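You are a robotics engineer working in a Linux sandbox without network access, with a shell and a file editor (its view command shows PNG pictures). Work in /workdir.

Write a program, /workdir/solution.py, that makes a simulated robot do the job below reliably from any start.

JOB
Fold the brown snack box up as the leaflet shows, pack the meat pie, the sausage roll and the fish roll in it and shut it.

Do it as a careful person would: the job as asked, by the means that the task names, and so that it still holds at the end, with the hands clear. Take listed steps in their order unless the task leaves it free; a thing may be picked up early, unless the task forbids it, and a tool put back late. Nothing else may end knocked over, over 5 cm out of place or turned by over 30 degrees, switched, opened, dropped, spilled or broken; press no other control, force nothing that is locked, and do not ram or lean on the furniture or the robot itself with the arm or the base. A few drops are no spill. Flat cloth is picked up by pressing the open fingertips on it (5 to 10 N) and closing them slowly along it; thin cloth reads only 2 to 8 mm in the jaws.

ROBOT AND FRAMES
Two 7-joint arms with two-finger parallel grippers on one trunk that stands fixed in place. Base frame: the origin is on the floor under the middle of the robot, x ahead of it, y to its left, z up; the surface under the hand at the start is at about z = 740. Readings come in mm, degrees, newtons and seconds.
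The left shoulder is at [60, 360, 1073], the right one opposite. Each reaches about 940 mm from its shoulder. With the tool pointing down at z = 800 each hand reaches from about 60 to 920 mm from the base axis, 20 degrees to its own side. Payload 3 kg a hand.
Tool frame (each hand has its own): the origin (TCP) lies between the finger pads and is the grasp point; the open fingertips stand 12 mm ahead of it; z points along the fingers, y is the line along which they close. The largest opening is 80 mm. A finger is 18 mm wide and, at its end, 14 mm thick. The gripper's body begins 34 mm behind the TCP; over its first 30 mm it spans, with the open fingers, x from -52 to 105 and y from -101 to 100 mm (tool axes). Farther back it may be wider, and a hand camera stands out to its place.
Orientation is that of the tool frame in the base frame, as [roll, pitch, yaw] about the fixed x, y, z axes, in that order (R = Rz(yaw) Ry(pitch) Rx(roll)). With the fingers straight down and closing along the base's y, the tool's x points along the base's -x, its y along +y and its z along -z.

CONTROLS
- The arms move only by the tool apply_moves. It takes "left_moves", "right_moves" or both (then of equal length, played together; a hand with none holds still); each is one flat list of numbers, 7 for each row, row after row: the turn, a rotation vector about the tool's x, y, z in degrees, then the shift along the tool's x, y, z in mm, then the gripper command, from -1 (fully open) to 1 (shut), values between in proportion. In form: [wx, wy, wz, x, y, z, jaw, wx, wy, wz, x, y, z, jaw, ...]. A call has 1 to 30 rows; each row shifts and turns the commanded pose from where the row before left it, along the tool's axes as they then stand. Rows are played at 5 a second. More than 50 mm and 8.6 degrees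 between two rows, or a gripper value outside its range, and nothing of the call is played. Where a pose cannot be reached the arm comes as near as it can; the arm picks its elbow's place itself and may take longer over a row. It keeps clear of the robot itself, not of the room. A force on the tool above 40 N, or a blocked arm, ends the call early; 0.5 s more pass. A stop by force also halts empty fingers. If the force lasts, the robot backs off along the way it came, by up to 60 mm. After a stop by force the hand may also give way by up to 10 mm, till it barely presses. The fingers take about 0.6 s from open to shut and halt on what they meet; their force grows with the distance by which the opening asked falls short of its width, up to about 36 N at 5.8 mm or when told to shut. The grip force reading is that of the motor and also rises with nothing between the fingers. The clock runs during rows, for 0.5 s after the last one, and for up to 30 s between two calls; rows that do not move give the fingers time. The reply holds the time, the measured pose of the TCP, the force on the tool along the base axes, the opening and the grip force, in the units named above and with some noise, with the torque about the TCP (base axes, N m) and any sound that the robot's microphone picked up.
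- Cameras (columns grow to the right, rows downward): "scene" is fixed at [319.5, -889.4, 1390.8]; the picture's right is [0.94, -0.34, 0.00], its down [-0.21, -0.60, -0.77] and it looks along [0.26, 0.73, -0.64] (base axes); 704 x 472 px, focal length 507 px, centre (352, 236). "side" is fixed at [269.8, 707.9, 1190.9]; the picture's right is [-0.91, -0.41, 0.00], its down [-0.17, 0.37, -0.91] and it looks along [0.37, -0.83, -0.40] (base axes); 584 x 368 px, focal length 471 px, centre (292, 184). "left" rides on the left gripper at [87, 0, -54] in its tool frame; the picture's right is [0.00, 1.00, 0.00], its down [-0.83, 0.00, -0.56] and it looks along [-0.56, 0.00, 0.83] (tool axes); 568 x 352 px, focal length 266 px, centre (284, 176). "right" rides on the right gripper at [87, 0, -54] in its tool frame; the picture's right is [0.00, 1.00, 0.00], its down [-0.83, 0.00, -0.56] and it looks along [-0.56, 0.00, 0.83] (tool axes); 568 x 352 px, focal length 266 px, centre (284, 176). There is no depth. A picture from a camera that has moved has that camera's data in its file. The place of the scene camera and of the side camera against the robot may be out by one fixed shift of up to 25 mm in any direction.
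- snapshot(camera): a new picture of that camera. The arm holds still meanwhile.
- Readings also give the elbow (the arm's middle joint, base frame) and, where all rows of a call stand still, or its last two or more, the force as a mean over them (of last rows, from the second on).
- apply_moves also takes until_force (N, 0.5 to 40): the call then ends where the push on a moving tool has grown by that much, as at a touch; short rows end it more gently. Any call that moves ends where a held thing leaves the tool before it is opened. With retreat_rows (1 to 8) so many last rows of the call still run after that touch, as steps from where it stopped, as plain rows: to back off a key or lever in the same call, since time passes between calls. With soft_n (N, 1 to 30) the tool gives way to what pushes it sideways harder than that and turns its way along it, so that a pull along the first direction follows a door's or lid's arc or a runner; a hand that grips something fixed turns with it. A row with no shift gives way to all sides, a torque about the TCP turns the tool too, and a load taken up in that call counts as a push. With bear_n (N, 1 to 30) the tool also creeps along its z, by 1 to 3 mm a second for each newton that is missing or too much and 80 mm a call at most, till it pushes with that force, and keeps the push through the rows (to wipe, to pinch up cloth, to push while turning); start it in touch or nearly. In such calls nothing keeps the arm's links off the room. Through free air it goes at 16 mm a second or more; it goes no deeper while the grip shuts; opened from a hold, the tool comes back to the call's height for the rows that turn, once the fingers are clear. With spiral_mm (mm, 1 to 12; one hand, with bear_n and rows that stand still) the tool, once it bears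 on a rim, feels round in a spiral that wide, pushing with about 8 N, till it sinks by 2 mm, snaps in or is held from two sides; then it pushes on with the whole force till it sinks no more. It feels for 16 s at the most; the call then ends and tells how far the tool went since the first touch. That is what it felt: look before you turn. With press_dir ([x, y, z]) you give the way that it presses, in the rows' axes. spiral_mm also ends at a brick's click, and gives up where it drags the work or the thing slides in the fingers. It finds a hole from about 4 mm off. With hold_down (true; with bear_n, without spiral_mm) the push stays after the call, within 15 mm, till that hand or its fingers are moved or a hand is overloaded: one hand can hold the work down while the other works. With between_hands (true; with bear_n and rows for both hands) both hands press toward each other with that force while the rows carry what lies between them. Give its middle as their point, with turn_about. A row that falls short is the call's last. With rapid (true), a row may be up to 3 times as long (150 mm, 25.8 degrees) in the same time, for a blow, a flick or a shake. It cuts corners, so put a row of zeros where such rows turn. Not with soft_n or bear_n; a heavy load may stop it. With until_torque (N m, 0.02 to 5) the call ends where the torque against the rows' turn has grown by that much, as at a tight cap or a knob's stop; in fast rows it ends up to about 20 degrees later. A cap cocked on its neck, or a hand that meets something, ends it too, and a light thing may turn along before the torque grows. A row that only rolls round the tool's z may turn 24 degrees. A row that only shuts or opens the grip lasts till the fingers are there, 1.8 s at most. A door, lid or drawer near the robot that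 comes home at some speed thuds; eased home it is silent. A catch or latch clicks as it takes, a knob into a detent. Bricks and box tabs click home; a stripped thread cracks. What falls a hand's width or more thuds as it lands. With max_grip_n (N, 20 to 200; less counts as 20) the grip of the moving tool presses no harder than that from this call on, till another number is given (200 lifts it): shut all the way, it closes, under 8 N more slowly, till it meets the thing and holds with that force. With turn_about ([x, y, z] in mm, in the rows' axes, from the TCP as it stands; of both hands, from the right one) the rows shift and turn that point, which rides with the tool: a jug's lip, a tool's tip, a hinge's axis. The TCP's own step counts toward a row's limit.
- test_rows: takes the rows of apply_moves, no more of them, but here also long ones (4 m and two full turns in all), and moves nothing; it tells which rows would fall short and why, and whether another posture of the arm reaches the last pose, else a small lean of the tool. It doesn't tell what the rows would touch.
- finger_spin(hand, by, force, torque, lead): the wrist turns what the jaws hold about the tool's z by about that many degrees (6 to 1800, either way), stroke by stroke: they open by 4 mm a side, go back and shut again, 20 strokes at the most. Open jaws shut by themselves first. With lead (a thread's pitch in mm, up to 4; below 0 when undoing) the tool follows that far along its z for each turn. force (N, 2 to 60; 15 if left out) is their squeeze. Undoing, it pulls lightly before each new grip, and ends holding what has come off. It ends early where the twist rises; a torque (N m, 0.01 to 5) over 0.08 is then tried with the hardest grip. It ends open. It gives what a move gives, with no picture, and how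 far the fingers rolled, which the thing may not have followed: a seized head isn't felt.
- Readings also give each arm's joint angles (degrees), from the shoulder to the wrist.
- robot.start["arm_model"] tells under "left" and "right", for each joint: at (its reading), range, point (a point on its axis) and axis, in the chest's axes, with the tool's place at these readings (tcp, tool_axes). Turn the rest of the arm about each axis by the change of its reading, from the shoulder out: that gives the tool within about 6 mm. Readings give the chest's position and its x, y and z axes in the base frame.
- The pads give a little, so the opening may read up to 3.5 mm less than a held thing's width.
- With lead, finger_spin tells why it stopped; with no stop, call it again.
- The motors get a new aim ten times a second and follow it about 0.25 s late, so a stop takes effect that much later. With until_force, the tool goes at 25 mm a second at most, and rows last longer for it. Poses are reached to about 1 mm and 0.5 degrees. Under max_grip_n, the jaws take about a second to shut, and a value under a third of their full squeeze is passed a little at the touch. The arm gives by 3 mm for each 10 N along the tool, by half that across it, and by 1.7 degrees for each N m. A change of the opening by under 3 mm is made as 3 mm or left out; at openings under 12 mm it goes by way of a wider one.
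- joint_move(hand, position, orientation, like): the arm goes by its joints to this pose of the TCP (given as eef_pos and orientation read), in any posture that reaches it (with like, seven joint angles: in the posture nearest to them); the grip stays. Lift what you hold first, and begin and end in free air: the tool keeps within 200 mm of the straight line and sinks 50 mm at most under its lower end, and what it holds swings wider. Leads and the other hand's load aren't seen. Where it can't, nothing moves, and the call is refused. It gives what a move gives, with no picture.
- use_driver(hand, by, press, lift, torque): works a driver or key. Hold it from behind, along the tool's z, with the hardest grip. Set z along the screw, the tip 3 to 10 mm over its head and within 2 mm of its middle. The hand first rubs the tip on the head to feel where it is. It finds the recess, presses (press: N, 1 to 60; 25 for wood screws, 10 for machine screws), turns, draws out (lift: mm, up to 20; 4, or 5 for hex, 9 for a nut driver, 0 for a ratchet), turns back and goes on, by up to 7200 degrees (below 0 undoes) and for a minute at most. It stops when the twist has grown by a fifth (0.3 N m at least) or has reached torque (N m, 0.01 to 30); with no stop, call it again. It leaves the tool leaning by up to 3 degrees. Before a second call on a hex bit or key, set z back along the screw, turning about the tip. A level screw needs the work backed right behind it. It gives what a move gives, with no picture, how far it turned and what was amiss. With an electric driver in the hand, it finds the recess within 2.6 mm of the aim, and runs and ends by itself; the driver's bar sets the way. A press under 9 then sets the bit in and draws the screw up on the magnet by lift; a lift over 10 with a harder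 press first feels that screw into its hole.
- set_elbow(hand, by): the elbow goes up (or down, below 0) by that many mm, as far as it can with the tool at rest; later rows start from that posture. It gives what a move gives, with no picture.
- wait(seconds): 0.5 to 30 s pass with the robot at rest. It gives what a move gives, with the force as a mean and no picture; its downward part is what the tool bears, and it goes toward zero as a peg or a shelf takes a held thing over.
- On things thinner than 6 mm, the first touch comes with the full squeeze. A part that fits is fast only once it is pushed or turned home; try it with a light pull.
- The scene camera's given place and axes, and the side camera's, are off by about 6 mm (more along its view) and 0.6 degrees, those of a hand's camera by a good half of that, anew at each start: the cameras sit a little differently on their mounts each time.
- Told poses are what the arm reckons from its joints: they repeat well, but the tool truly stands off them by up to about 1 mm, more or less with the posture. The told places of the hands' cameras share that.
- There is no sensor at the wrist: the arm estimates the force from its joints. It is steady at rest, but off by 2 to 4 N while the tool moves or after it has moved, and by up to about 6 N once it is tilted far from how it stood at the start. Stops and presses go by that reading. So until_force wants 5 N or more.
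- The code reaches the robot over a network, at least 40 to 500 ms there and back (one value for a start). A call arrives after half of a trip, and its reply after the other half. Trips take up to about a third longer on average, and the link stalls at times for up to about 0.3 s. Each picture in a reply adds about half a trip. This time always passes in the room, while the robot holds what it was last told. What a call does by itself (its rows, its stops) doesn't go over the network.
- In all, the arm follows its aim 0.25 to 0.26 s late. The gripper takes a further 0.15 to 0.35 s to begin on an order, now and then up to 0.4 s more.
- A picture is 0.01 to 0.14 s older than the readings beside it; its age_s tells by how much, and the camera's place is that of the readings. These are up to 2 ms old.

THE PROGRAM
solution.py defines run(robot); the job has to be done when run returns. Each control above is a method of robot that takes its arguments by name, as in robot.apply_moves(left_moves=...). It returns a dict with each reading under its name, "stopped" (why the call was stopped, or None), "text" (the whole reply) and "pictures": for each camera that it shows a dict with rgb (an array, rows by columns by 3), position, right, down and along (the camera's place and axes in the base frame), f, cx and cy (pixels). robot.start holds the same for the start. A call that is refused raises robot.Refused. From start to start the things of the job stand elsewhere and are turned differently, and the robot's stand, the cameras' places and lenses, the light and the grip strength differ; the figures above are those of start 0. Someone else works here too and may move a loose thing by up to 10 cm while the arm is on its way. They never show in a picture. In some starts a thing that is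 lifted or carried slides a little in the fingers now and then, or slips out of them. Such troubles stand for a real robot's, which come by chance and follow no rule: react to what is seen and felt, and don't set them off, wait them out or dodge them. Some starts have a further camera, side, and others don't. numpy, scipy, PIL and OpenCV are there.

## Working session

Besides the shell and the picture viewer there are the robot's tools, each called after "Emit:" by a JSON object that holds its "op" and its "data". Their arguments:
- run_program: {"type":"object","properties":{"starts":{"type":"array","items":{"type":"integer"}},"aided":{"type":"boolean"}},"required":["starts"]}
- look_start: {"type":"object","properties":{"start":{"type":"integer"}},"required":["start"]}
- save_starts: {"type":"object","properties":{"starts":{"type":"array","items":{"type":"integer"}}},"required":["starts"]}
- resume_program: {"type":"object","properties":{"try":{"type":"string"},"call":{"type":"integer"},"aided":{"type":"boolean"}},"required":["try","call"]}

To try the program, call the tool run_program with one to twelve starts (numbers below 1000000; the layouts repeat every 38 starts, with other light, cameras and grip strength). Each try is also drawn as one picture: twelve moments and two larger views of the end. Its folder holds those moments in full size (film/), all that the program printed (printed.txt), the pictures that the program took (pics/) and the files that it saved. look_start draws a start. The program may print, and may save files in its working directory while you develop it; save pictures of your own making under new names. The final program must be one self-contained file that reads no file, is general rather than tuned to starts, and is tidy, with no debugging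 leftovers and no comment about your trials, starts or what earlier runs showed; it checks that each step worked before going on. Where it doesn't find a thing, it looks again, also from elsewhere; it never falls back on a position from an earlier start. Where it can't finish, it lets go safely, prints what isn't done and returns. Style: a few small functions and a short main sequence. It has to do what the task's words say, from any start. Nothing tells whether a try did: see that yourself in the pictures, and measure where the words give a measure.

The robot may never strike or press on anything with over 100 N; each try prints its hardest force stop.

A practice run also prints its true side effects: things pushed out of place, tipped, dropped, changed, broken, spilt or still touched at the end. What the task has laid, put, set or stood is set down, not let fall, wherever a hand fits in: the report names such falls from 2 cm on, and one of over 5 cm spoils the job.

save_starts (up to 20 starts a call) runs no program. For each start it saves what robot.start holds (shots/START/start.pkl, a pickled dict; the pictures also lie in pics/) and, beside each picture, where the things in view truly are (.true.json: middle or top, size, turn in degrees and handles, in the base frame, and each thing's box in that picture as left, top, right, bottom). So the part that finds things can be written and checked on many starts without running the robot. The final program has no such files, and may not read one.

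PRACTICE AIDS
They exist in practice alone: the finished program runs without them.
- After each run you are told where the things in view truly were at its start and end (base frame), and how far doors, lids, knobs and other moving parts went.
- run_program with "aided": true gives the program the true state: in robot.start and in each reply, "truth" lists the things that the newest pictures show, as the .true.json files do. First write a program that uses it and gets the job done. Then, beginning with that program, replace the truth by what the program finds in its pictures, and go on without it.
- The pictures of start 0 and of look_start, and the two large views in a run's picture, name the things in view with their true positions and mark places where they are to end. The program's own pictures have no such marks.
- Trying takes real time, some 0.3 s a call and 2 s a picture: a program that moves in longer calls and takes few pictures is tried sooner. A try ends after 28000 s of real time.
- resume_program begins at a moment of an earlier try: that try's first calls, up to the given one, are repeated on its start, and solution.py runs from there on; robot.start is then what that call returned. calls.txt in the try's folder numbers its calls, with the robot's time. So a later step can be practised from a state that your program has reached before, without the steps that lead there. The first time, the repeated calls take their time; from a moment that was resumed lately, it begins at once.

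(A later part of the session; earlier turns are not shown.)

```bash
cd /workdir; ls; wc -l src/*.py; cat src/f_pack.py; cat src/c_pastry.py
```

```text
dev
mk.py
pics
runs
shots
solution.py
src
start0
   62 src/a_head.py
  168 src/b_vision.py
   20 src/c_pastry.py
  210 src/d_motion.py
  342 src/e_steps.py
  249 src/f_pack.py
   70 src/g_main.py
   86 src/z_debug.py
 1207 total


# ---------------------------------------------------------------- pastries

PASTRIES = {  # width, the opening that holds it without a dent, and its place in the box
    'meat pie': (57, 50, (-37, 19, -90)),
    'sausage roll': (38, 35, (46, 19, -90)),
    'fish roll': (30, 27, (9, -60, 0))}


def footprint(place, length=115, width=55):
    return placed(np.mgrid[-0.5:0.5:11j, -0.5:0.5:9j].reshape(2, -1).T * (length, width), place)


def offset(place, other):
    """How far the other place is off: along, across and turned."""
    return np.abs([*placed(other[:2] - place[:2], (0, 0, -place[2])), (other[2] - place[2] + 90) % 180 - 90])


def grasp_at(place, gap):
    """The grasp in a pastry's frame. Far from the shoulder the hand has to lean back to get there."""
    x, y = SHOULDER['left'] - place[:2]
    lean = np.degrees(np.arcsin(np.clip((np.hypot(x, y) - 790) / 219, 0, 0.4)))
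    return level(pose(0, 0, 0, 0, *lean * unit(np.degrees(np.arctan2(y, x)) - place[2] + 90), gap), 2.5)


def vantage_views(cell):
    for x, y in ((0, 250), (60, 450), (0, 0), (200, 250)):
        cell.rise(130)
        cell.go(BASE, [pose(cell.edge + x, y, 380, 0, gap=80)] * 2)
        yield cell.view('left')


def sight(cell, place):
    """The kind and place of the pastry nearest to where one is expected."""
    seen = [blob for blob in blobs(cell.view('left'), cell.box) if np.linalg.norm(blob[0][:2] - place[:2]) < 130]
    if not seen:
        return None, place
    found, width = min(seen, key=lambda blob: np.linalg.norm(blob[0][:2] - place[:2]))
    found[2] = place[2] + (found[2] - place[2] + 90) % 180 - 90
    return min(PASTRIES, key=lambda kind: abs(PASTRIES[kind][0] + 2 - width)), found


def close_in(cell, place, kinds):
    """Come down over a pastry of one of these kinds, aiming anew till it is seen right under the open jaws."""
    for _ in range(4):
        cell.go(place, [moved(level(grasp_at(place, 80), 30), back=120)] * 2)
        kind, found = sight(cell, place)
        if kind not in kinds:
            break
        if (offset(place, found) < (30, 30, 20)).all():
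            grasp = grasp_at(found, PASTRIES[kind][0] + 18)
            cell.go(found, [level(grasp, 100), level(grasp, 62)])
            cell.go(found, [level(grasp, 42)] * 2, until_force=6)
            check, place = sight(cell, found)
            if check and (offset(found, place) < (12, 5, 8)).all():
                return kind, found
            cell.rise(130)
        else:
            place = found
    return None, place


def covered(points, pastries):
    return any((np.abs(placed(points - place[:2], (0, 0, -place[2]))) < (58, width / 2)).all(1).any()
               for place, width in pastries)


def make_room(cell, pastry, seen):
    """Push a pastry along its length if a neighbour lies where the fingers have to go. Returns its place."""
    (place, width), others = pastry, [other for other in seen if other is not pastry]
    ends = [end for end in (1, -1) if not covered(footprint(place, 230, 26) + 25 * end * unit(place[2]), others)]
    if not ends or not covered(footprint(place, 22, width + 44), others):
        return place
    end = min(ends, key=lambda end: np.linalg.norm(placed((80 * end, 0), place) - (cell.edge + 150, 330)))
    finger = moved(grasp_at(place, 12), x=-80 * end, z=2)
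    cell.go(place, [moved(finger, z=130), moved(finger, z=40)])
    if lower(cell, place, finger):
        cell.go(place, [moved(finger, x=94 * end)], until_force=8)
    cell.rise(130)
    return np.r_[placed((80 * end, 0), place), place[2]]


def lower(cell, frame, p):
    """Go down to a pose, or to a touch just short of it. Returns False where something is in the way."""
    for _ in range(2):
        if cell.go(frame, [p, p], until_force=6):
            return True
        cell.go(BASE, [moved(cell.aim[0], z=1.5)])
        if cell.aim[0, 2] < p[2] + 8:
            return True
    return False


def expect_hold(cell, kind):
    cell.loaded = cell.reading['left_opening'] > 20 and cell.reading['left_finger_force'] > 0.45
    if not cell.loaded:
        raise Failed(f'the {kind} is not in the fingers')


def take(cell, kind, place):
    """Close the jaws, which stand open over the pastry, and return the grasp."""
    width, gap, _ = PASTRIES[kind]
    grasp = grasp_at(place, width + 18)
    if not lower(cell, place, grasp):
        raise Failed(f'something is in the way beside the {kind}')
    grasp[2], grasp[6] = cell.aim[0, 2], gap
    cell.go(place, [grasp])
    expect_hold(cell, kind)
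    return grasp


def carry(cell, kind, grasp, place, goal, height):
    cell.go(place, [moved(grasp, z=z) for z in (3, 8, 16, height)], step=15)
    expect_hold(cell, kind)
    frames = np.linspace(place, goal, int(max(np.abs(goal - place) / (18, 18, 5))) + 2)
    cell.go(BASE, [in_base(moved(grasp, z=height), frame) for frame in frames])
    expect_hold(cell, kind)


def transfer(cell, kind, place, goal, height, floor):
    """Carry a pastry at this height and set it down on a floor of that height, or else take it back."""
    grasp = take(cell, kind, place)
    carry(cell, kind, grasp, place, goal, height)
    if not lower(cell, goal, moved(grasp, z=floor + 2)):
        carry(cell, kind, moved(grasp, z=height - 16), goal, place, 16)
        raise Failed(f'something lies where the {kind} has to go')
    loose, cell.loaded = moved(cell.aim[0], gap=PASTRIES[kind][0] + 7), False
    cell.go(BASE, [loose, loose, level(loose, 80)], step=20)


def work_zone(cell):
    """The part of the table that the card and the hands go over while the box is folded."""
    far = max(500, cell.edge + 105) + 210
    card = np.vstack(outlines(cell.box))[:, :2]
    corners = [(300, -600), (far, -600), (far, 150), (300, 150), placed((125, 195), cell.box[:3])]
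    return cv2.convexHull(np.vstack([card, corners]).astype(np.float32))


def in_the_way(place, zone, margin):
    near = max(cv2.pointPolygonTest(zone, point.tolist(), True) for point in footprint(place)) > -margin
    return near or np.linalg.norm(place[:2] - SHOULDER['left']) > 800 - margin


def parking_spot(view, place, width, zone):
    spots = np.insert(np.mgrid[400:880:12, 0:660:12].reshape(2, -1).T, 2, -90, axis=1)
    for margin in (40, 0):
        for spot in spots[np.linalg.norm(spots[:, :2] - place[:2], axis=1).argsort()]:
            ground = np.insert(footprint(spot, 135 + margin, width + 54 + margin), 2, 0, axis=1)
            if sample(view.green, view.project(ground)).min() > 0.5 and not in_the_way(spot, zone, 38):
                return spot.astype(float)
    raise Failed('there is no free spot on the table')


def clear_table(cell):
    """Set aside the pastries that lie where the card has to go, or too far off to be packed with the hand upright."""
    zone = work_zone(cell)
    for _ in range(7):
        for view in vantage_views(cell):
            seen = blobs(view, cell.box)
            if len(seen) >= len(PASTRIES):
                break
        blocking = [pastry for pastry in seen if in_the_way(pastry[0], zone, 18)]
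        if not blocking:
            return
        pastry = max(blocking, key=lambda pastry: pastry[0][1])
        kind, place = close_in(cell, make_room(cell, pastry, seen), PASTRIES)
        if kind:
            transfer(cell, kind, place, parking_spot(view, place, PASTRIES[kind][0], zone), 33, 0)
    raise Failed('a pastry is still in the way')


def slot_of(cell, kind):
    x, y, angle = PASTRIES[kind][2]
    return np.r_[placed((x, y), cell.box[:3]), cell.box[2] + angle]


def fetch(cell, kind):
    packed = [slot_of(cell, other) for other in list(PASTRIES)[:list(PASTRIES).index(kind)]]
    for view in vantage_views(cell):
        seen = blobs(view, cell.box)
        loose = [pastry for pastry in seen if all((offset(slot, pastry[0]) > (30, 20, 20)).any() for slot in packed)]
        for pastry in sorted(loose, key=lambda pastry: abs(pastry[1] - PASTRIES[kind][0] - 4)):
            found, place = close_in(cell, make_room(cell, pastry, seen), [kind])
            if found:
                return place
    raise Failed(f'the {kind} is not to be seen')


def pack(cell, kind):
    shift(cell, max(500, cell.edge + 105), -25)
    cell.move(right=[pose(20, -420, 250, 90, gap=80)])
    slot = slot_of(cell, kind)
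    transfer(cell, kind, fetch(cell, kind), slot, 68, 2 * HALF)
    cell.go(slot, [pose(0, 0, 150, 0, gap=80)] * 2)
    seen, place = sight(cell, slot)
    if seen != kind or (offset(slot, place) > (12, 8, 12)).any():
        raise Failed(f'the {kind} does not lie in its place')


# ---------------------------------------------------------------- shutting

def lid_point(angle, s, off=0.):
    """(y, z) of the lid's outer face, s from its crease, with the back wall upright."""
    return (-96.4, 54.35) + s * unit(90 - angle) + (HALF + off) * unit(180 - angle)


def on_lid_back(angle, off=0):
    s = np.interp(angle, (0, 42, 60), (165, 90, 55))
    return Section(0, 0, 90, 90).at(*lid_point(angle, s, off), -np.interp(angle, (0, 30), (38, 28)), -9)


def on_flap(lid, flap, s=25, off=0):
    point = lid_point(lid, 183, -HALF) + s * unit(90 - lid - flap) + (HALF + off) * unit(180 - lid - flap)
    return Section(0, 0, 90, -90).at(*point, 22)


def astride_lid(angle, out=0, up=0, gap=60):
    """Open jaws over the box's back edge: one finger steadies the back wall and the other one bears on the lid."""
    rest = 90 - angle
    lean = rest + np.degrees(np.arcsin((unit(rest) @ (12.35, 0.9) + HALF) / gap))
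    return FRONT.at(-97 - out, 42 + up, -lean, gap / 2, gap)


def swing_lid_over(cell):
    lid = Section(0, -96.6, -90, 90, 236)
    way = [lid.on(angle, np.interp(angle, (25, 70), (55, 35)), 18) for angle in np.linspace(17, 90, 22)]
    grip = pose(91.5, 55, 38, -90, rx=-38)
    take_wall(cell, 'left', grip, 24,
              right=[pose(0, -420, 230, 90, rx=20), moved(way[0], y=-70, z=60), moved(way[0], y=-50), way[0]])
    cell.move([moved(grip, z=-z) for z in (1, 2, 3)])
    cell.move(right=way + [on_lid_back(angle) for angle in np.linspace(0, 42, 15)])
    clear = moved(grip, back=35, gap=24)
    cell.move([grip, *leave_wall(grip, 24)[:2], clear, moved(clear, y=90, z=20, gap=0), pose(0, 160, 140, -90, rx=-22)])
    cell.move(right=[on_lid_back(angle) for angle in (*np.linspace(42, 60, 9), *[60] * 5)])


def shut_lid(cell):
    """Swing the lid over, steer its flap in behind the front wall, and press it home."""
    swing_lid_over(cell)
    cell.move([on_flap(60, 58, off=off) for off in (25, 8, 2)] + [on_flap(60, 66), on_flap(60, 75)])
    cell.move(right=[moved(on_lid_back(60), y=-20, z=25), astride_lid(57, 25, 45), astride_lid(57, 12, 8),
                     astride_lid(58, 4), astride_lid(60), astride_lid(60)])
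    course = ((61, 83, 25), (62, 90, 27), (64, 96, 29), (66, 102, 30), (68, 104, 30), (70, 105, 30), (72, 105, 30),
              (74, 105, 30), (76, 105, 30), (78, 103, 26), (80, 100, 21), (82, 97, 15))
    cell.move([on_flap(*key) for key in course], [astride_lid(key[0]) for key in course], step=4)
    cell.move([on_flap(82, 97, 15, off) for off in (2, 4, 8, 16)] + [pose(0, 160, 90, -90, rx=-22)])
    cell.move(right=[astride_lid(angle) for angle in (*range(83, 93), *[92] * 15, 90, 86)]
              + [astride_lid(82, 3), astride_lid(80, 15, 10), astride_lid(80, 40, 100)])


def blobs(view, state):
    """The pastry-like things in a view, each as its place (x, y, way of its length) and its width."""
    box = view.cover(outlines(state)) > 0
    yellow = cv2.GaussianBlur(view.rgb[..., 0] - view.rgb[..., 2], (0, 0), 1)
    card = np.median(yellow[box & view.warm]) if (box & view.warm).any() else 0
    near_box = ndimage.binary_dilation(box, iterations=4)
    mask = ndimage.binary_fill_holes(view.warm & np.where(near_box, yellow > 1.45 * card, view.table > 0))
    labels, _ = ndimage.label(ndimage.binary_opening(mask, iterations=2))
    found = []
    for k in np.flatnonzero(np.bincount(labels.ravel())[1:] > 80) + 1:
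        blob = labels == k
        ring = ndimage.binary_dilation(blob, iterations=6) & ~ndimage.binary_dilation(blob, iterations=3)
        middle, (length, width), way = cv2.minAreaRect(view.ground(np.argwhere(blob)[:, ::-1], 12).astype(np.float32))
        if width > length:
            length, width, way = width, length, way + 90
        if (view.green | near_box)[ring].mean() > 0.5 and 80 < length < 160 and 20 < width < 85:
            found.append((np.array([*middle, (way + 135) % 180 - 135]), width))
    return found
```

```bash
cd /workdir; cat src/a_head.py src/d_motion.py src/g_main.py src/z_debug.py mk.py
```

```text
"""Fold the snack box, pack the three pastries in it and shut it.

Lengths are in mm and angles in degrees; z is the height over the table. Most poses are given in the box's frame:
its origin is the middle of the box's floor, y points to the front wall and x to the side wall far from the robot.
"""
import contextlib
import re
from functools import partial

import cv2
import numpy as np
from scipy import ndimage, optimize
from scipy.spatial.transform import Rotation

TABLE = np.array([0, 0, 740.])
SHOULDER = {'left': np.array([60, 360]), 'right': np.array([60, -360])}
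HANDS = tuple(SHOULDER)
HALF = 1.35  # half the card's thickness


class Failed(Exception):
    """A move or a search did not work out."""


def turn(x=0., y=0., z=0.):
    return cv2.Rodrigues(np.radians([x, y, z]))[0]


def unit(angle):
    return np.array([np.cos(np.radians(angle)), np.sin(np.radians(angle))])


def placed(points, frame):
    """Points of the plane, given in a frame (x, y, angle), in the base frame."""
    return np.asarray(points) @ turn(z=frame[2])[:2, :2].T + frame[:2]


def blank():
    """The cut card. Each panel has a parent, a crease (a point of it and the way across it) and an outline."""
    def whole(half):
        return half + [(-x, y) for x, y in half[::-1]]
    panels = {
        'floor': (None, None, whole([(91.5, 96.5), (91.5, -96.6)])),
        'front wall': ('floor', (0, 96.5, 90), whole([(91.5, 96.5), (91.5, 149.5)])),
        'inner wall': ('front wall', (0, 149.5, 90), whole([(88.5, 149.5), (86, 209), (68, 209), (66, 212), (35, 212),
                                                            (33, 209)])),
        'back wall': ('floor', (0, -96.6, -90), whole([(90, -96.6), (90, -149.6)])),
        'lid': ('back wall', (0, -149.6, -90), whole([(87.1, -149.6), (87.1, -332.6)])),
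        'flap': ('lid', (0, -332.6, -90), whole([(81, -332.6), (71, -377)]))}
    for name, s in (('near', -1), ('far', 1)):
        side = [(91.5, 93.2), (144.7, 93.2), (144.7, -93.2), (91.5, -93.2)]
        wing = [(87.1, -155), (100, -159), (112.5, -170), (123, -186), (132, -206), (132, -308), (87.1, -325)]
        panels[name + ' side'] = ('floor', (91.5 * s, 0, 90 - 90 * s), np.multiply(side, (s, 1)))
        panels[name + ' wing'] = ('lid', (87.1 * s, 0, 90 - 90 * s), np.multiply(wing, (s, 1)))
        for end, e, tip in (('front', 1, 154.3), ('back', -1, 152.6)):
            ear = [(93.5, 93.2), (93.5, tip), (132, tip), (142.7, tip - 19), (142.7, 93.2)]
            panels[f'{name} {end} ear'] = (name + ' side', (0, 93.2 * e, 90 * e), np.multiply(ear, (s, e)))
    return panels


PANELS = blank()
CREASES = list(PANELS)[1:]


# ---------------------------------------------------------------- moving

DOWN = np.diag([-1., 1, -1])
BASE = np.zeros(3)
ELBOW_OUT = 28  # the third joint's angle that keeps the forearms clear of each other


def pose(x, y, z, yaw, rx=0., ry=0., gap=0.):
    """The middle of the fingertips, the hand's turn about the vertical, its lean about x and y, and its opening."""
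    return np.array([x, y, z, yaw, rx, ry, gap], float)


def axes_of(p):
    return turn(p[4], p[5]) @ turn(z=p[3]) @ DOWN


def tcp_of(p):
    return p[:3] + TABLE - 12 * axes_of(p)[:, 2]


def in_base(p, frame):
    return np.r_[placed(p[:2], frame), p[2], p[3] + frame[2], placed(p[4:6], (0, 0, frame[2])), p[6]]


def moved(p, x=0, y=0, z=0, back=0, gap=None):
    return np.r_[p[:3] + (x, y, z) - back * axes_of(p)[:, 2], p[3:6], p[6] if gap is None else gap]


def level(p, z):
    """The pose with the lowest corner of its fingertips at the height z."""
    return moved(p, z=z - p[2] + np.abs(axes_of(p)[2, :2]) @ (9, 14 + p[6] / 2))


def tipped(p, pivot, tilt, share=1.):
    """The pose swung about a level axis; the hand's own lean follows by this share."""
    return np.r_[pivot + turn(*tilt) @ (p[:3] - pivot), p[3], p[4:6] + share * np.asarray(tilt), p[6]]


def row(start, end):
    axes = axes_of(start)
    spin = Rotation.from_matrix(axes.T @ axes_of(end)).as_rotvec(degrees=True)
    return [*spin, *axes.T @ (tcp_of(end) - tcp_of(start)), np.clip(1 - end[6] / 40, -1, 1)]


class Arms:
    """Plays ways made of poses. `aim` holds both hands' commanded poses, in the base frame."""

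    def __init__(self, robot):
        self.robot, self.reading, self.clicks = robot, robot.start, 0
        self.aim = np.array([pose(0, 0, 0, 0, gap=80)] * 2)
        self.aim = self.measured()

    def measured(self):
        poses = self.aim.copy()
        for hand, p in zip(HANDS, poses):
            axes = Rotation.from_euler('xyz', self.reading[hand + '_orientation'], degrees=True).as_matrix()
            p[:3] = self.reading[hand + '_eef_pos'] + 12 * axes[:, 2] - TABLE
            x, y, z = axes[:, 2]
            p[4:6] = np.degrees(np.arctan2(np.hypot(x, y), -z)) * np.array([y, -x]) / (np.hypot(x, y) + 1e-9)
            x, y, _ = turn(p[4], p[5]).T @ -axes[:, 0]
            p[3] += (np.degrees(np.arctan2(y, x)) - p[3] + 180) % 360 - 180
        return poses

    def split(self, goals, step):
        """Cut the way from the aim through the goals into rows."""
        path, last = [], self.aim
        for goal in goals:
            change = goal - last
            need = max(np.linalg.norm(change[:, :3], axis=1).max() / step,
                       np.linalg.norm(change[:, 3:6], axis=1).max() / 8, 1)
            rows = np.linspace(last, goal, int(np.ceil(need - 1e-6)) + 1)[1:]
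            rows[:, :, 6] = goal[:, 6]
            path += list(rows)
            last = goal
        return path

    def play(self, path, **guard):
        poses = np.array([self.aim] + path)
        moves = {hand + '_moves': [float(v) for a, b in zip(poses[:-1, k], poses[1:, k]) for v in row(a, b)]
                 for k, hand in enumerate(HANDS)}
        self.reading, self.aim = self.robot.apply_moves(**moves, **guard), path[-1]
        self.clicks += self.reading['text'].count('click')
        stop = self.reading['stopped'] or re.search('hand out of reach.*', self.reading['text'])
        if stop:
            self.aim = self.measured()
        return stop and (stop if isinstance(stop, str) else stop.group())

    def go(self, frame, left=(), right=(), step=40, **guard):
        """Move both hands together through their poses. Returns False where the guard ended the move at a touch."""
        ways = [[in_base(p, frame) for p in way] or [aim] for way, aim in zip((left, right), self.aim)]
        goals = [np.array([way[min(k, len(way) - 1)] for way in ways]) for k in range(max(map(len, ways)))]
        path, restarts = self.split(goals, step), 0
        # Jaws that settle on something report a lost hold, and a hand that only holds the card down may feel a jolt.
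        passing = ['held thing'] + [f'({hand} hand): the force' for hand, way in zip(HANDS, (left, right)) if not way]
        while path:
            stop = self.play(path[:30], **guard)
            if not stop:
                path = path[30:]
            elif any(reason in stop for reason in passing) and restarts < 6:
                path = self.split(path[int(re.search(r'row (\d+)', stop).group(1)) - 1:], step)
                restarts += 1 if 'held thing' in stop else 3
            elif guard and 'reach' not in stop:
                return False
            else:
                raise Failed(stop)
        return True

    def swing(self, hand, frame, p, posture=None):
        """Go by the joints, to come out in this posture, or else in the usual one with the elbow a little outward."""
        k, p = HANDS.index(hand), in_base(p, frame)
        if posture is None:
            x, y = p[:2] - SHOULDER[hand]
            side = 2 * k - 1
            bearing, stoop = np.degrees(np.arctan2(side * y, x)), 0.16 * (np.hypot(x, y) - 480)
            posture = bearing - ELBOW_OUT, stoop, ELBOW_OUT, 135 - stoop, -stoop / 2, 50, bearing - side * p[3]
        orientation = Rotation.from_matrix(axes_of(p)).as_euler('xyz', degrees=True)
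        self.reading = self.robot.joint_move(hand=hand, position=tcp_of(p).tolist(), orientation=orientation.tolist(),
                                             like=[float(v) for v in posture])
        self.aim[k, :6] = p[:6]
        self.aim = self.measured()

    def rise(self, z):
        self.go(BASE, *([moved(p, z=max(z - p[2], 0))] for p in self.aim))


class Section:
    """An upright plane across a crease: u runs from (x, y) along `way`, and the hand leans that way."""

    def __init__(self, x, y, way, yaw, length=0., offset=9):
        self.origin, self.way, self.yaw, self.length, self.offset = np.array([x, y]), way, yaw, length, offset

    def at(self, u, z, lean, offset=None, gap=0):
        """The pose whose fingertips have their middle `offset` further out than the point (u, z)."""
        du, dz = unit(-lean) * (self.offset if offset is None else offset)
        return pose(*self.origin + (u + du) * unit(self.way), z + dz, self.yaw, *lean * unit(self.way + 90), gap)

    def on(self, angle, lean=25, bite=10):
        """The side of the fingers against the panel folded to `angle`, their tips `bite` in from its edge."""
        edge = self.length * unit(angle) + HALF * unit(angle - 90) + (0, HALF)
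        return self.at(*edge - bite * unit(max(angle, 90 - lean)), lean)


# ---------------------------------------------------------------- keeping track of the box

HOME = {'left': pose(-100, 150, 220, -90, gap=80), 'right': pose(20, -280, 250, 90, gap=80)}
OVERVIEW = pose(410, 230, 380, 0, gap=80), pose(410, -230, 380, 0, gap=80)


def stretch(hand, p):
    """The distance from the shoulder to the wrist."""
    return np.linalg.norm(p[:3] - 219 * axes_of(p)[:, 2] - (*SHOULDER[hand], 333))


def within_reach(hand, p, reach=740):
    out = p[:2] - SHOULDER[hand]
    return moved(p, *out * min(reach / np.linalg.norm(out) - 1, 0))


class Cell(Arms):
    """The arms and what their cameras have found out: the table's edge, and the box's place and creases."""

    def __init__(self, robot):
        super().__init__(robot)
        self.mounts = {hand: np.zeros(6) for hand in HANDS}
        self.box = np.zeros(3 + len(CREASES))
        self.edge, self.loaded = None, False

    def move(self, left=(), right=(), **options):
        return self.go(self.box[:3], left, right, **options)

    def angle(self, crease):
        return self.box[3 + CREASES.index(crease)]

    def view(self, hand):
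        return View(hand, self.robot.snapshot(camera=hand)['pictures'][hand], self.mounts[hand])

    def views_from(self, left, right):
        self.rise(130)
        self.go(BASE, [within_reach('left', left)] * 2, [within_reach('right', right)] * 2)
        for hand, p in zip(HANDS, self.aim):
            if abs(self.reading[hand + '_joint angles'][2] - ELBOW_OUT) > 10:
                self.swing(hand, BASE, p)
        return [self.view(hand) for hand in HANDS]

    def fit(self, views, expected):
        """Follow the box from its last state; the creases in `expected` may have come to any angle."""
        state = self.box.copy()
        slack = np.r_[30, 30, 10, np.where(np.abs(state[3:]) > 4, 2, 0.5)]
        places = {3 + CREASES.index(crease): angle for crease, angle in expected.items()}
        state[list(places)], slack[list(places)] = list(places.values()), 5
        state = settle(views, state)
        for k, angle in places.items():
            trials = [np.r_[state[:k], angle + off, state[k + 1:]] for off in np.arange(-angle - 20, 110 - angle, 4)]
            state = max([state] + trials, key=lambda trial: overlap(views, trial) - 6 * abs(trial[k] - angle))
        return fit_edges(views, settle(views, state), slack)

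    def look(self, expected=None):
        """Find the box anew, from above its two ends or else from higher up."""
        expected = expected or {}
        views = self.views_from(*(in_base(HOME[hand], self.box[:3]) for hand in HANDS))
        state, support = self.fit(views, expected)
        if support < 70:
            views += self.views_from(*OVERVIEW)
            self.box = search(views, state)
            state, support = self.fit(views, expected)
        if support < 70:
            raise Failed('the box is not to be seen')
        self.box = state


# ---------------------------------------------------------------- the job

def ears(side, angle):
    return {f'{side} {end} ear': angle for end in ('front', 'back')}


STEPS = [  # what is done, how, and the angles at which the creases should rest after it
    ('find the card', survey, None),
    ('clear the table', clear_table, None),
    ('lay the card along the edge', bring_to_edge, None),
    ('fold up the near side', fold_near_side, {'near side': 89, **ears('near', -32)}),
    ('loosen the crease of the inner wall', crease_inner_wall, {'inner wall': 16}),
    ('fold up the far side', fold_far_side, {'far side': 88, **ears('far', -26)}),
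    ('turn in the front ears', turn_front_ears, {'near front ear': 80, 'far front ear': 80}),
    ('turn in the back ears', turn_back_ears, {'near back ear': 80, 'far back ear': 80}),
    ('fold the inner wall', fold_inner_wall, {'inner wall': 84}),
    ('raise the front wall', raise_front_wall, {'front wall': 49, 'inner wall': 82}),
    ('roll the inner wall over', roll_inner_wall, {'front wall': 90, 'inner wall': 180, 'near side': 90, 'far side': 90,
                                                   'near front ear': 90, 'far front ear': 90}),
    ('tuck in the back ears', tuck_back_ears, {'near back ear': 96, 'far back ear': 96}),
    ('raise the back wall', raise_back_wall, {'back wall': 26}),
    ('fold the near wing', fold_near_wing, {'back wall': 24, 'near wing': 95}),
    ('fold the far wing', fold_far_wing, {'back wall': 24, 'far wing': 95}),
    ('fold the flap', fold_flap, {'back wall': 24, 'flap': 58}),
    ('pack the meat pie', partial(pack, kind='meat pie'), None),
    ('pack the sausage roll', partial(pack, kind='sausage roll'), None),
    ('pack the fish roll', partial(pack, kind='fish roll'), {}),
    ('shut the lid', shut_lid, {'back wall': 90, 'lid': 90, 'flap': 90})]


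def attempt(cell, name, action, expected):
    """Do a step and check it; where it went wrong, let go, look at how things stand and try again."""
    for _ in range(3):
        try:
            action(cell)
            if expected is not None:
                cell.look(expected)
            wrong = [crease for crease, angle in (expected or {}).items()
                     if angle > 0 and abs(cell.angle(crease) - angle) > min(14, angle / 2)]
            if not wrong:
                return True
            print(f'Could not {name}: the {wrong[0]} stands at {cell.angle(wrong[0]):.0f} degrees.')
        except (Failed, cell.robot.Refused) as trouble:
            print(f'Could not {name}: {trouble}.')
            recover(cell)
    return False


def recover(cell):
    """Set down a pastry that is still held, open both hands, draw them back and look at the box."""
    with contextlib.suppress(Failed, cell.robot.Refused):
        if cell.loaded:
            cell.loaded = False
            cell.go(BASE, [level(cell.aim[0], 4)], until_force=6)
        loose = [moved(p, gap=min(max(p[6] + 12, 24), 80)) for p in cell.aim]
        cell.go(BASE, *([p, p, moved(p, back=40)] for p in loose))
    with contextlib.suppress(Failed, cell.robot.Refused):
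        if cell.edge:
            cell.look()


def run(robot):
    cell = Cell(robot)
    for k, step in enumerate(STEPS):
        if not attempt(cell, *step):
            print('Not done:', ', '.join(name for name, *_ in STEPS[k:]) + '.')
            return
    print('The box is folded, packed and shut.')


# ================= DEBUG
import pickle, time
np.set_printoptions(precision=1, suppress=True, linewidth=170)
TN = {'near side': 'right side', 'far side': 'left side', 'front wall': 'front wall', 'back wall': 'back wall', 'lid': 'lid', 'flap': 'lid flap',
      'near wing': 'right lid wing', 'far wing': 'left lid wing', 'near front ear': 'right front ear', 'far front ear': 'left front ear',
      'near back ear': 'right back ear', 'far back ear': 'left back ear'}
LOG = []; TRUTH = {}; LOGF = open('log.txt', 'w')
def dlog(*a): print(*a, file=LOGF, flush=True)
def trueframe(T):
    if 'brown snack box' not in T: return None
    A = [(0, 0)]; B = [T['brown snack box']['centre'][:2]]
    for k, v in {'back wall': (0, -96.5), 'front wall': (0, 96.5), 'right side': (-91.5, 0), 'left side': (91.5, 0)}.items():
        if k in T: A.append(v); B.append(T[k]['pivot'][:2])
    A = np.array(A, float); B = np.array(B, float); a = A-A.mean(0); b = B-B.mean(0)
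    th = np.degrees(np.arctan2((a[:, 0]*b[:, 1]-a[:, 1]*b[:, 0]).sum(), (a*b).sum())) if len(A) > 1 else T['brown snack box']['yaw'] % 360-180
    return np.r_[B.mean(0)-turn(z=th)[:2, :2] @ A.mean(0), th]
def _view(self, hand):
    r = self.robot.snapshot(camera=hand); T = {t['name'].replace('brown snack box ', ''): t for t in r.get('truth') or []}
    TRUTH.update(T); LOG.append(dict(hand=hand, picture=r['pictures'][hand], truth=T, box=self.box.copy(), mount=self.mounts[hand].copy(), clock=self.reading['clock'], step=STEP[0], aim=self.aim.copy()))
    return View(hand, r['pictures'][hand], self.mounts[hand])
Cell.view = _view
def report(cell, tag):
    tf = trueframe(TRUTH); o = []
    for c in CREASES:
        t = TRUTH.get(TN.get(c), {}).get('now')
        if c == 'inner wall' and 'wall top' in TRUTH and c in TRUTH: t = TRUTH['wall top']['now']+TRUTH[c]['now']
        if abs(cell.angle(c)) > 2 or abs(t or 0) > 2: o.append(''.join(w[0] for w in c.split())+('l' if c in ('flap', 'front wall') else '')+f'={cell.angle(c):.0f}/'+(f'{t:.0f}' if t is not None else '?'))
    dlog(f"  [{cell.reading['clock']:.0f}] {tag} {cell.box[:3]} err {cell.box[:3]-tf if tf is not None else None} n={SUP[0]}", *o, 'q3', *(int(cell.reading[h+'_joint angles'][2]) for h in HANDS))
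SUP = [0]; STEP = ['']; _fe = fit_edges
def fit_edges(*a):
    r = _fe(*a); SUP[0] = r[1]; return r
_look = Cell.look
def look(self, expected=None):
    TRUTH.clear(); _look(self, expected); report(self, 'look')
Cell.look = look
_play = Arms.play; NC = [0]
def play(self, path, **guard):
    s = _play(self, path, **guard); r = self.reading
    extra = [l for l in r['text'].split('\n') if not l.startswith(('clock', 'left_', 'right_', 'chest', 'stops so')) and 'joints allow' not in l]
    e = (self.measured()-path[-1])[:, :3]; I = lambda v: ','.join(str(int(round(x))) for x in v); B = self.box[:3]
    loc = lambda p: in_base(moved(p, *-B[:2]), (0, 0, -B[2]))
    if extra or np.abs(e).max() > 7.5 or VERBOSE: dlog(f"    [{r['clock']:.1f}]", *(f"{h[0].upper()} {I(loc(path[-1][k]))} e {I(e[k])} F {I(r[h+'_force'])} {r[h+'_opening']}/{r[h+'_finger_force']:.0f} q {I(np.array(r[h+'_joint angles'])[[0,2,4,6]])} |" for k, h in enumerate(HANDS)), *extra)
    return s
Arms.play = play
_sight = sight
def sight(cell, place):
    TRUTH.clear(); k, p = _sight(cell, place); t = TRUTH.get(k)
    dlog(f"  [{cell.reading['clock']:.0f}] sight z={cell.aim[0,2]:.0f} {k} {p} off {offset(place, p)}", t and f"err {placed(p[:2]-t['centre'][:2], (0,0,-cell.aim[0,3]))} {(p[2]-t['yaw']+90)%180-90:.0f}")
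    return k, p
_eh = expect_hold
def expect_hold(cell, kind):
    dlog('    hold', kind, cell.reading['left_opening'], cell.reading['left_finger_force'], cell.aim[0]); _eh(cell, kind)
_attempt = attempt
def attempt(cell, name, action, expected):
    STEP[0] = name; dlog(f"[{cell.reading['clock']:.0f}] {name}")
    def once(c):
        TRIES[0] += 1
        if TRIES[0] > MAXTRIES: raise SystemExit
        try: action(c)
        except (Failed, c.robot.Refused) as e: dlog('  FAILED', e); raise
    TRIES = [0]
    ok = _attempt(cell, name, once, expected)
    if action is survey: report(cell, 'survey'); dlog('  edge', cell.edge, cell.mounts)
    STATES.append((name, cell.reading['clock'], cell.box.copy(), cell.edge, {h: m.copy() for h, m in cell.mounts.items()}, cell.aim.copy()))
    if name == LAST: raise SystemExit
    return ok
def probe(cell, tag, cams=('scene', 'left')):
    T = {}
    for c in cams:
        r = cell.robot.snapshot(camera=c); T.update({t['name'].replace('brown snack box ', ''): t for t in r.get('truth') or []})
    tf = trueframe(T); r = cell.reading; e = (cell.measured()-cell.aim)[:, :3]
    dlog(f"  [{r['clock']:.0f}] {tag} d={tf-cell.box[:3] if tf is not None else None} z={T.get('brown snack box', {}).get('centre', [0,0,0])[2]}", *(f"{''.join(w[0] for w in k.split())}={t['now']:.0f}" for k, t in T.items() if abs(t.get('now', 0)) > 2),
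         'eL', e[0], 'eR', e[1], 'FL', np.array(r['left_force']), 'FR', np.array(r['right_force']), r['left_opening'], 'clicks', cell.clicks)
STATES = []; _run = run
def run(robot):
    try:
        if RESUME:
            cell = Cell(robot); name, _, cell.box, cell.edge, cell.mounts, cell.aim = min(RESUME, key=lambda r: abs(r[1]-robot.start['clock']))
            names = [s[0] for s in STEPS]
            for step in STEPS[names.index(name)+1:]:
                if not attempt(cell, *step): break
        else: _run(robot)
    except SystemExit: pass
    finally: pickle.dump((LOG, STATES), open('log.pkl', 'wb'))
import sys,glob,pickle,numpy as np
# usage: mk.py [final] [last=STEP] [tries=N] [verbose=1] [resume=RUNDIR:STEP]
opt=dict(a.split('=',1) if '=' in a else (a,1) for a in sys.argv[1:])
src=''.join(open(f).read() for f in sorted(glob.glob('/workdir/src/[a-y]*.py')))
if 'final' not in opt:
    res='None'
    if 'resume' in opt:
        ds,st=opt['resume'].split(':'); res='['
        for d in ds.split(','):
            d=glob.glob(f'/workdir/runs/{d}*')[0]
            S=[s for s in pickle.load(open(d+'/log.pkl','rb'))[1] if st in s[0]][0]
            res+=f"({S[0]!r},{S[1]},np.array({S[2].tolist()}),{float(S[3])},{{h:np.array(m) for h,m in {({h:m.tolist() for h,m in S[4].items()})}.items()}},np.array({S[5].tolist()})),"
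            calls=[l.split() for l in open(d+'/calls.txt') if l[0].isdigit()]
            k=max(i for i,c in enumerate(calls) if float(c[1])<=S[1]+0.06 and c[3]!='snapshot')
            print('try',d.split('/')[-1],'call',calls[k][0])
        res+=']'
    last=[l.split("'")[1] for l in src.split('\n') if l.startswith("    ('") and opt.get('last','@') in l]
    src+=open('/workdir/src/z_debug.py').read()+f"\nLAST={last[0] if last else None!r}; MAXTRIES={opt.get('tries',3)}; VERBOSE={opt.get('verbose',0)}; RESUME={res}\n"
    if 'extra' in opt: src+=open(opt['extra']).read()
open('/workdir/solution.py','w').write(src); compile(src,'solution.py','exec'); print(len(src.split('\n')),'lines')
```

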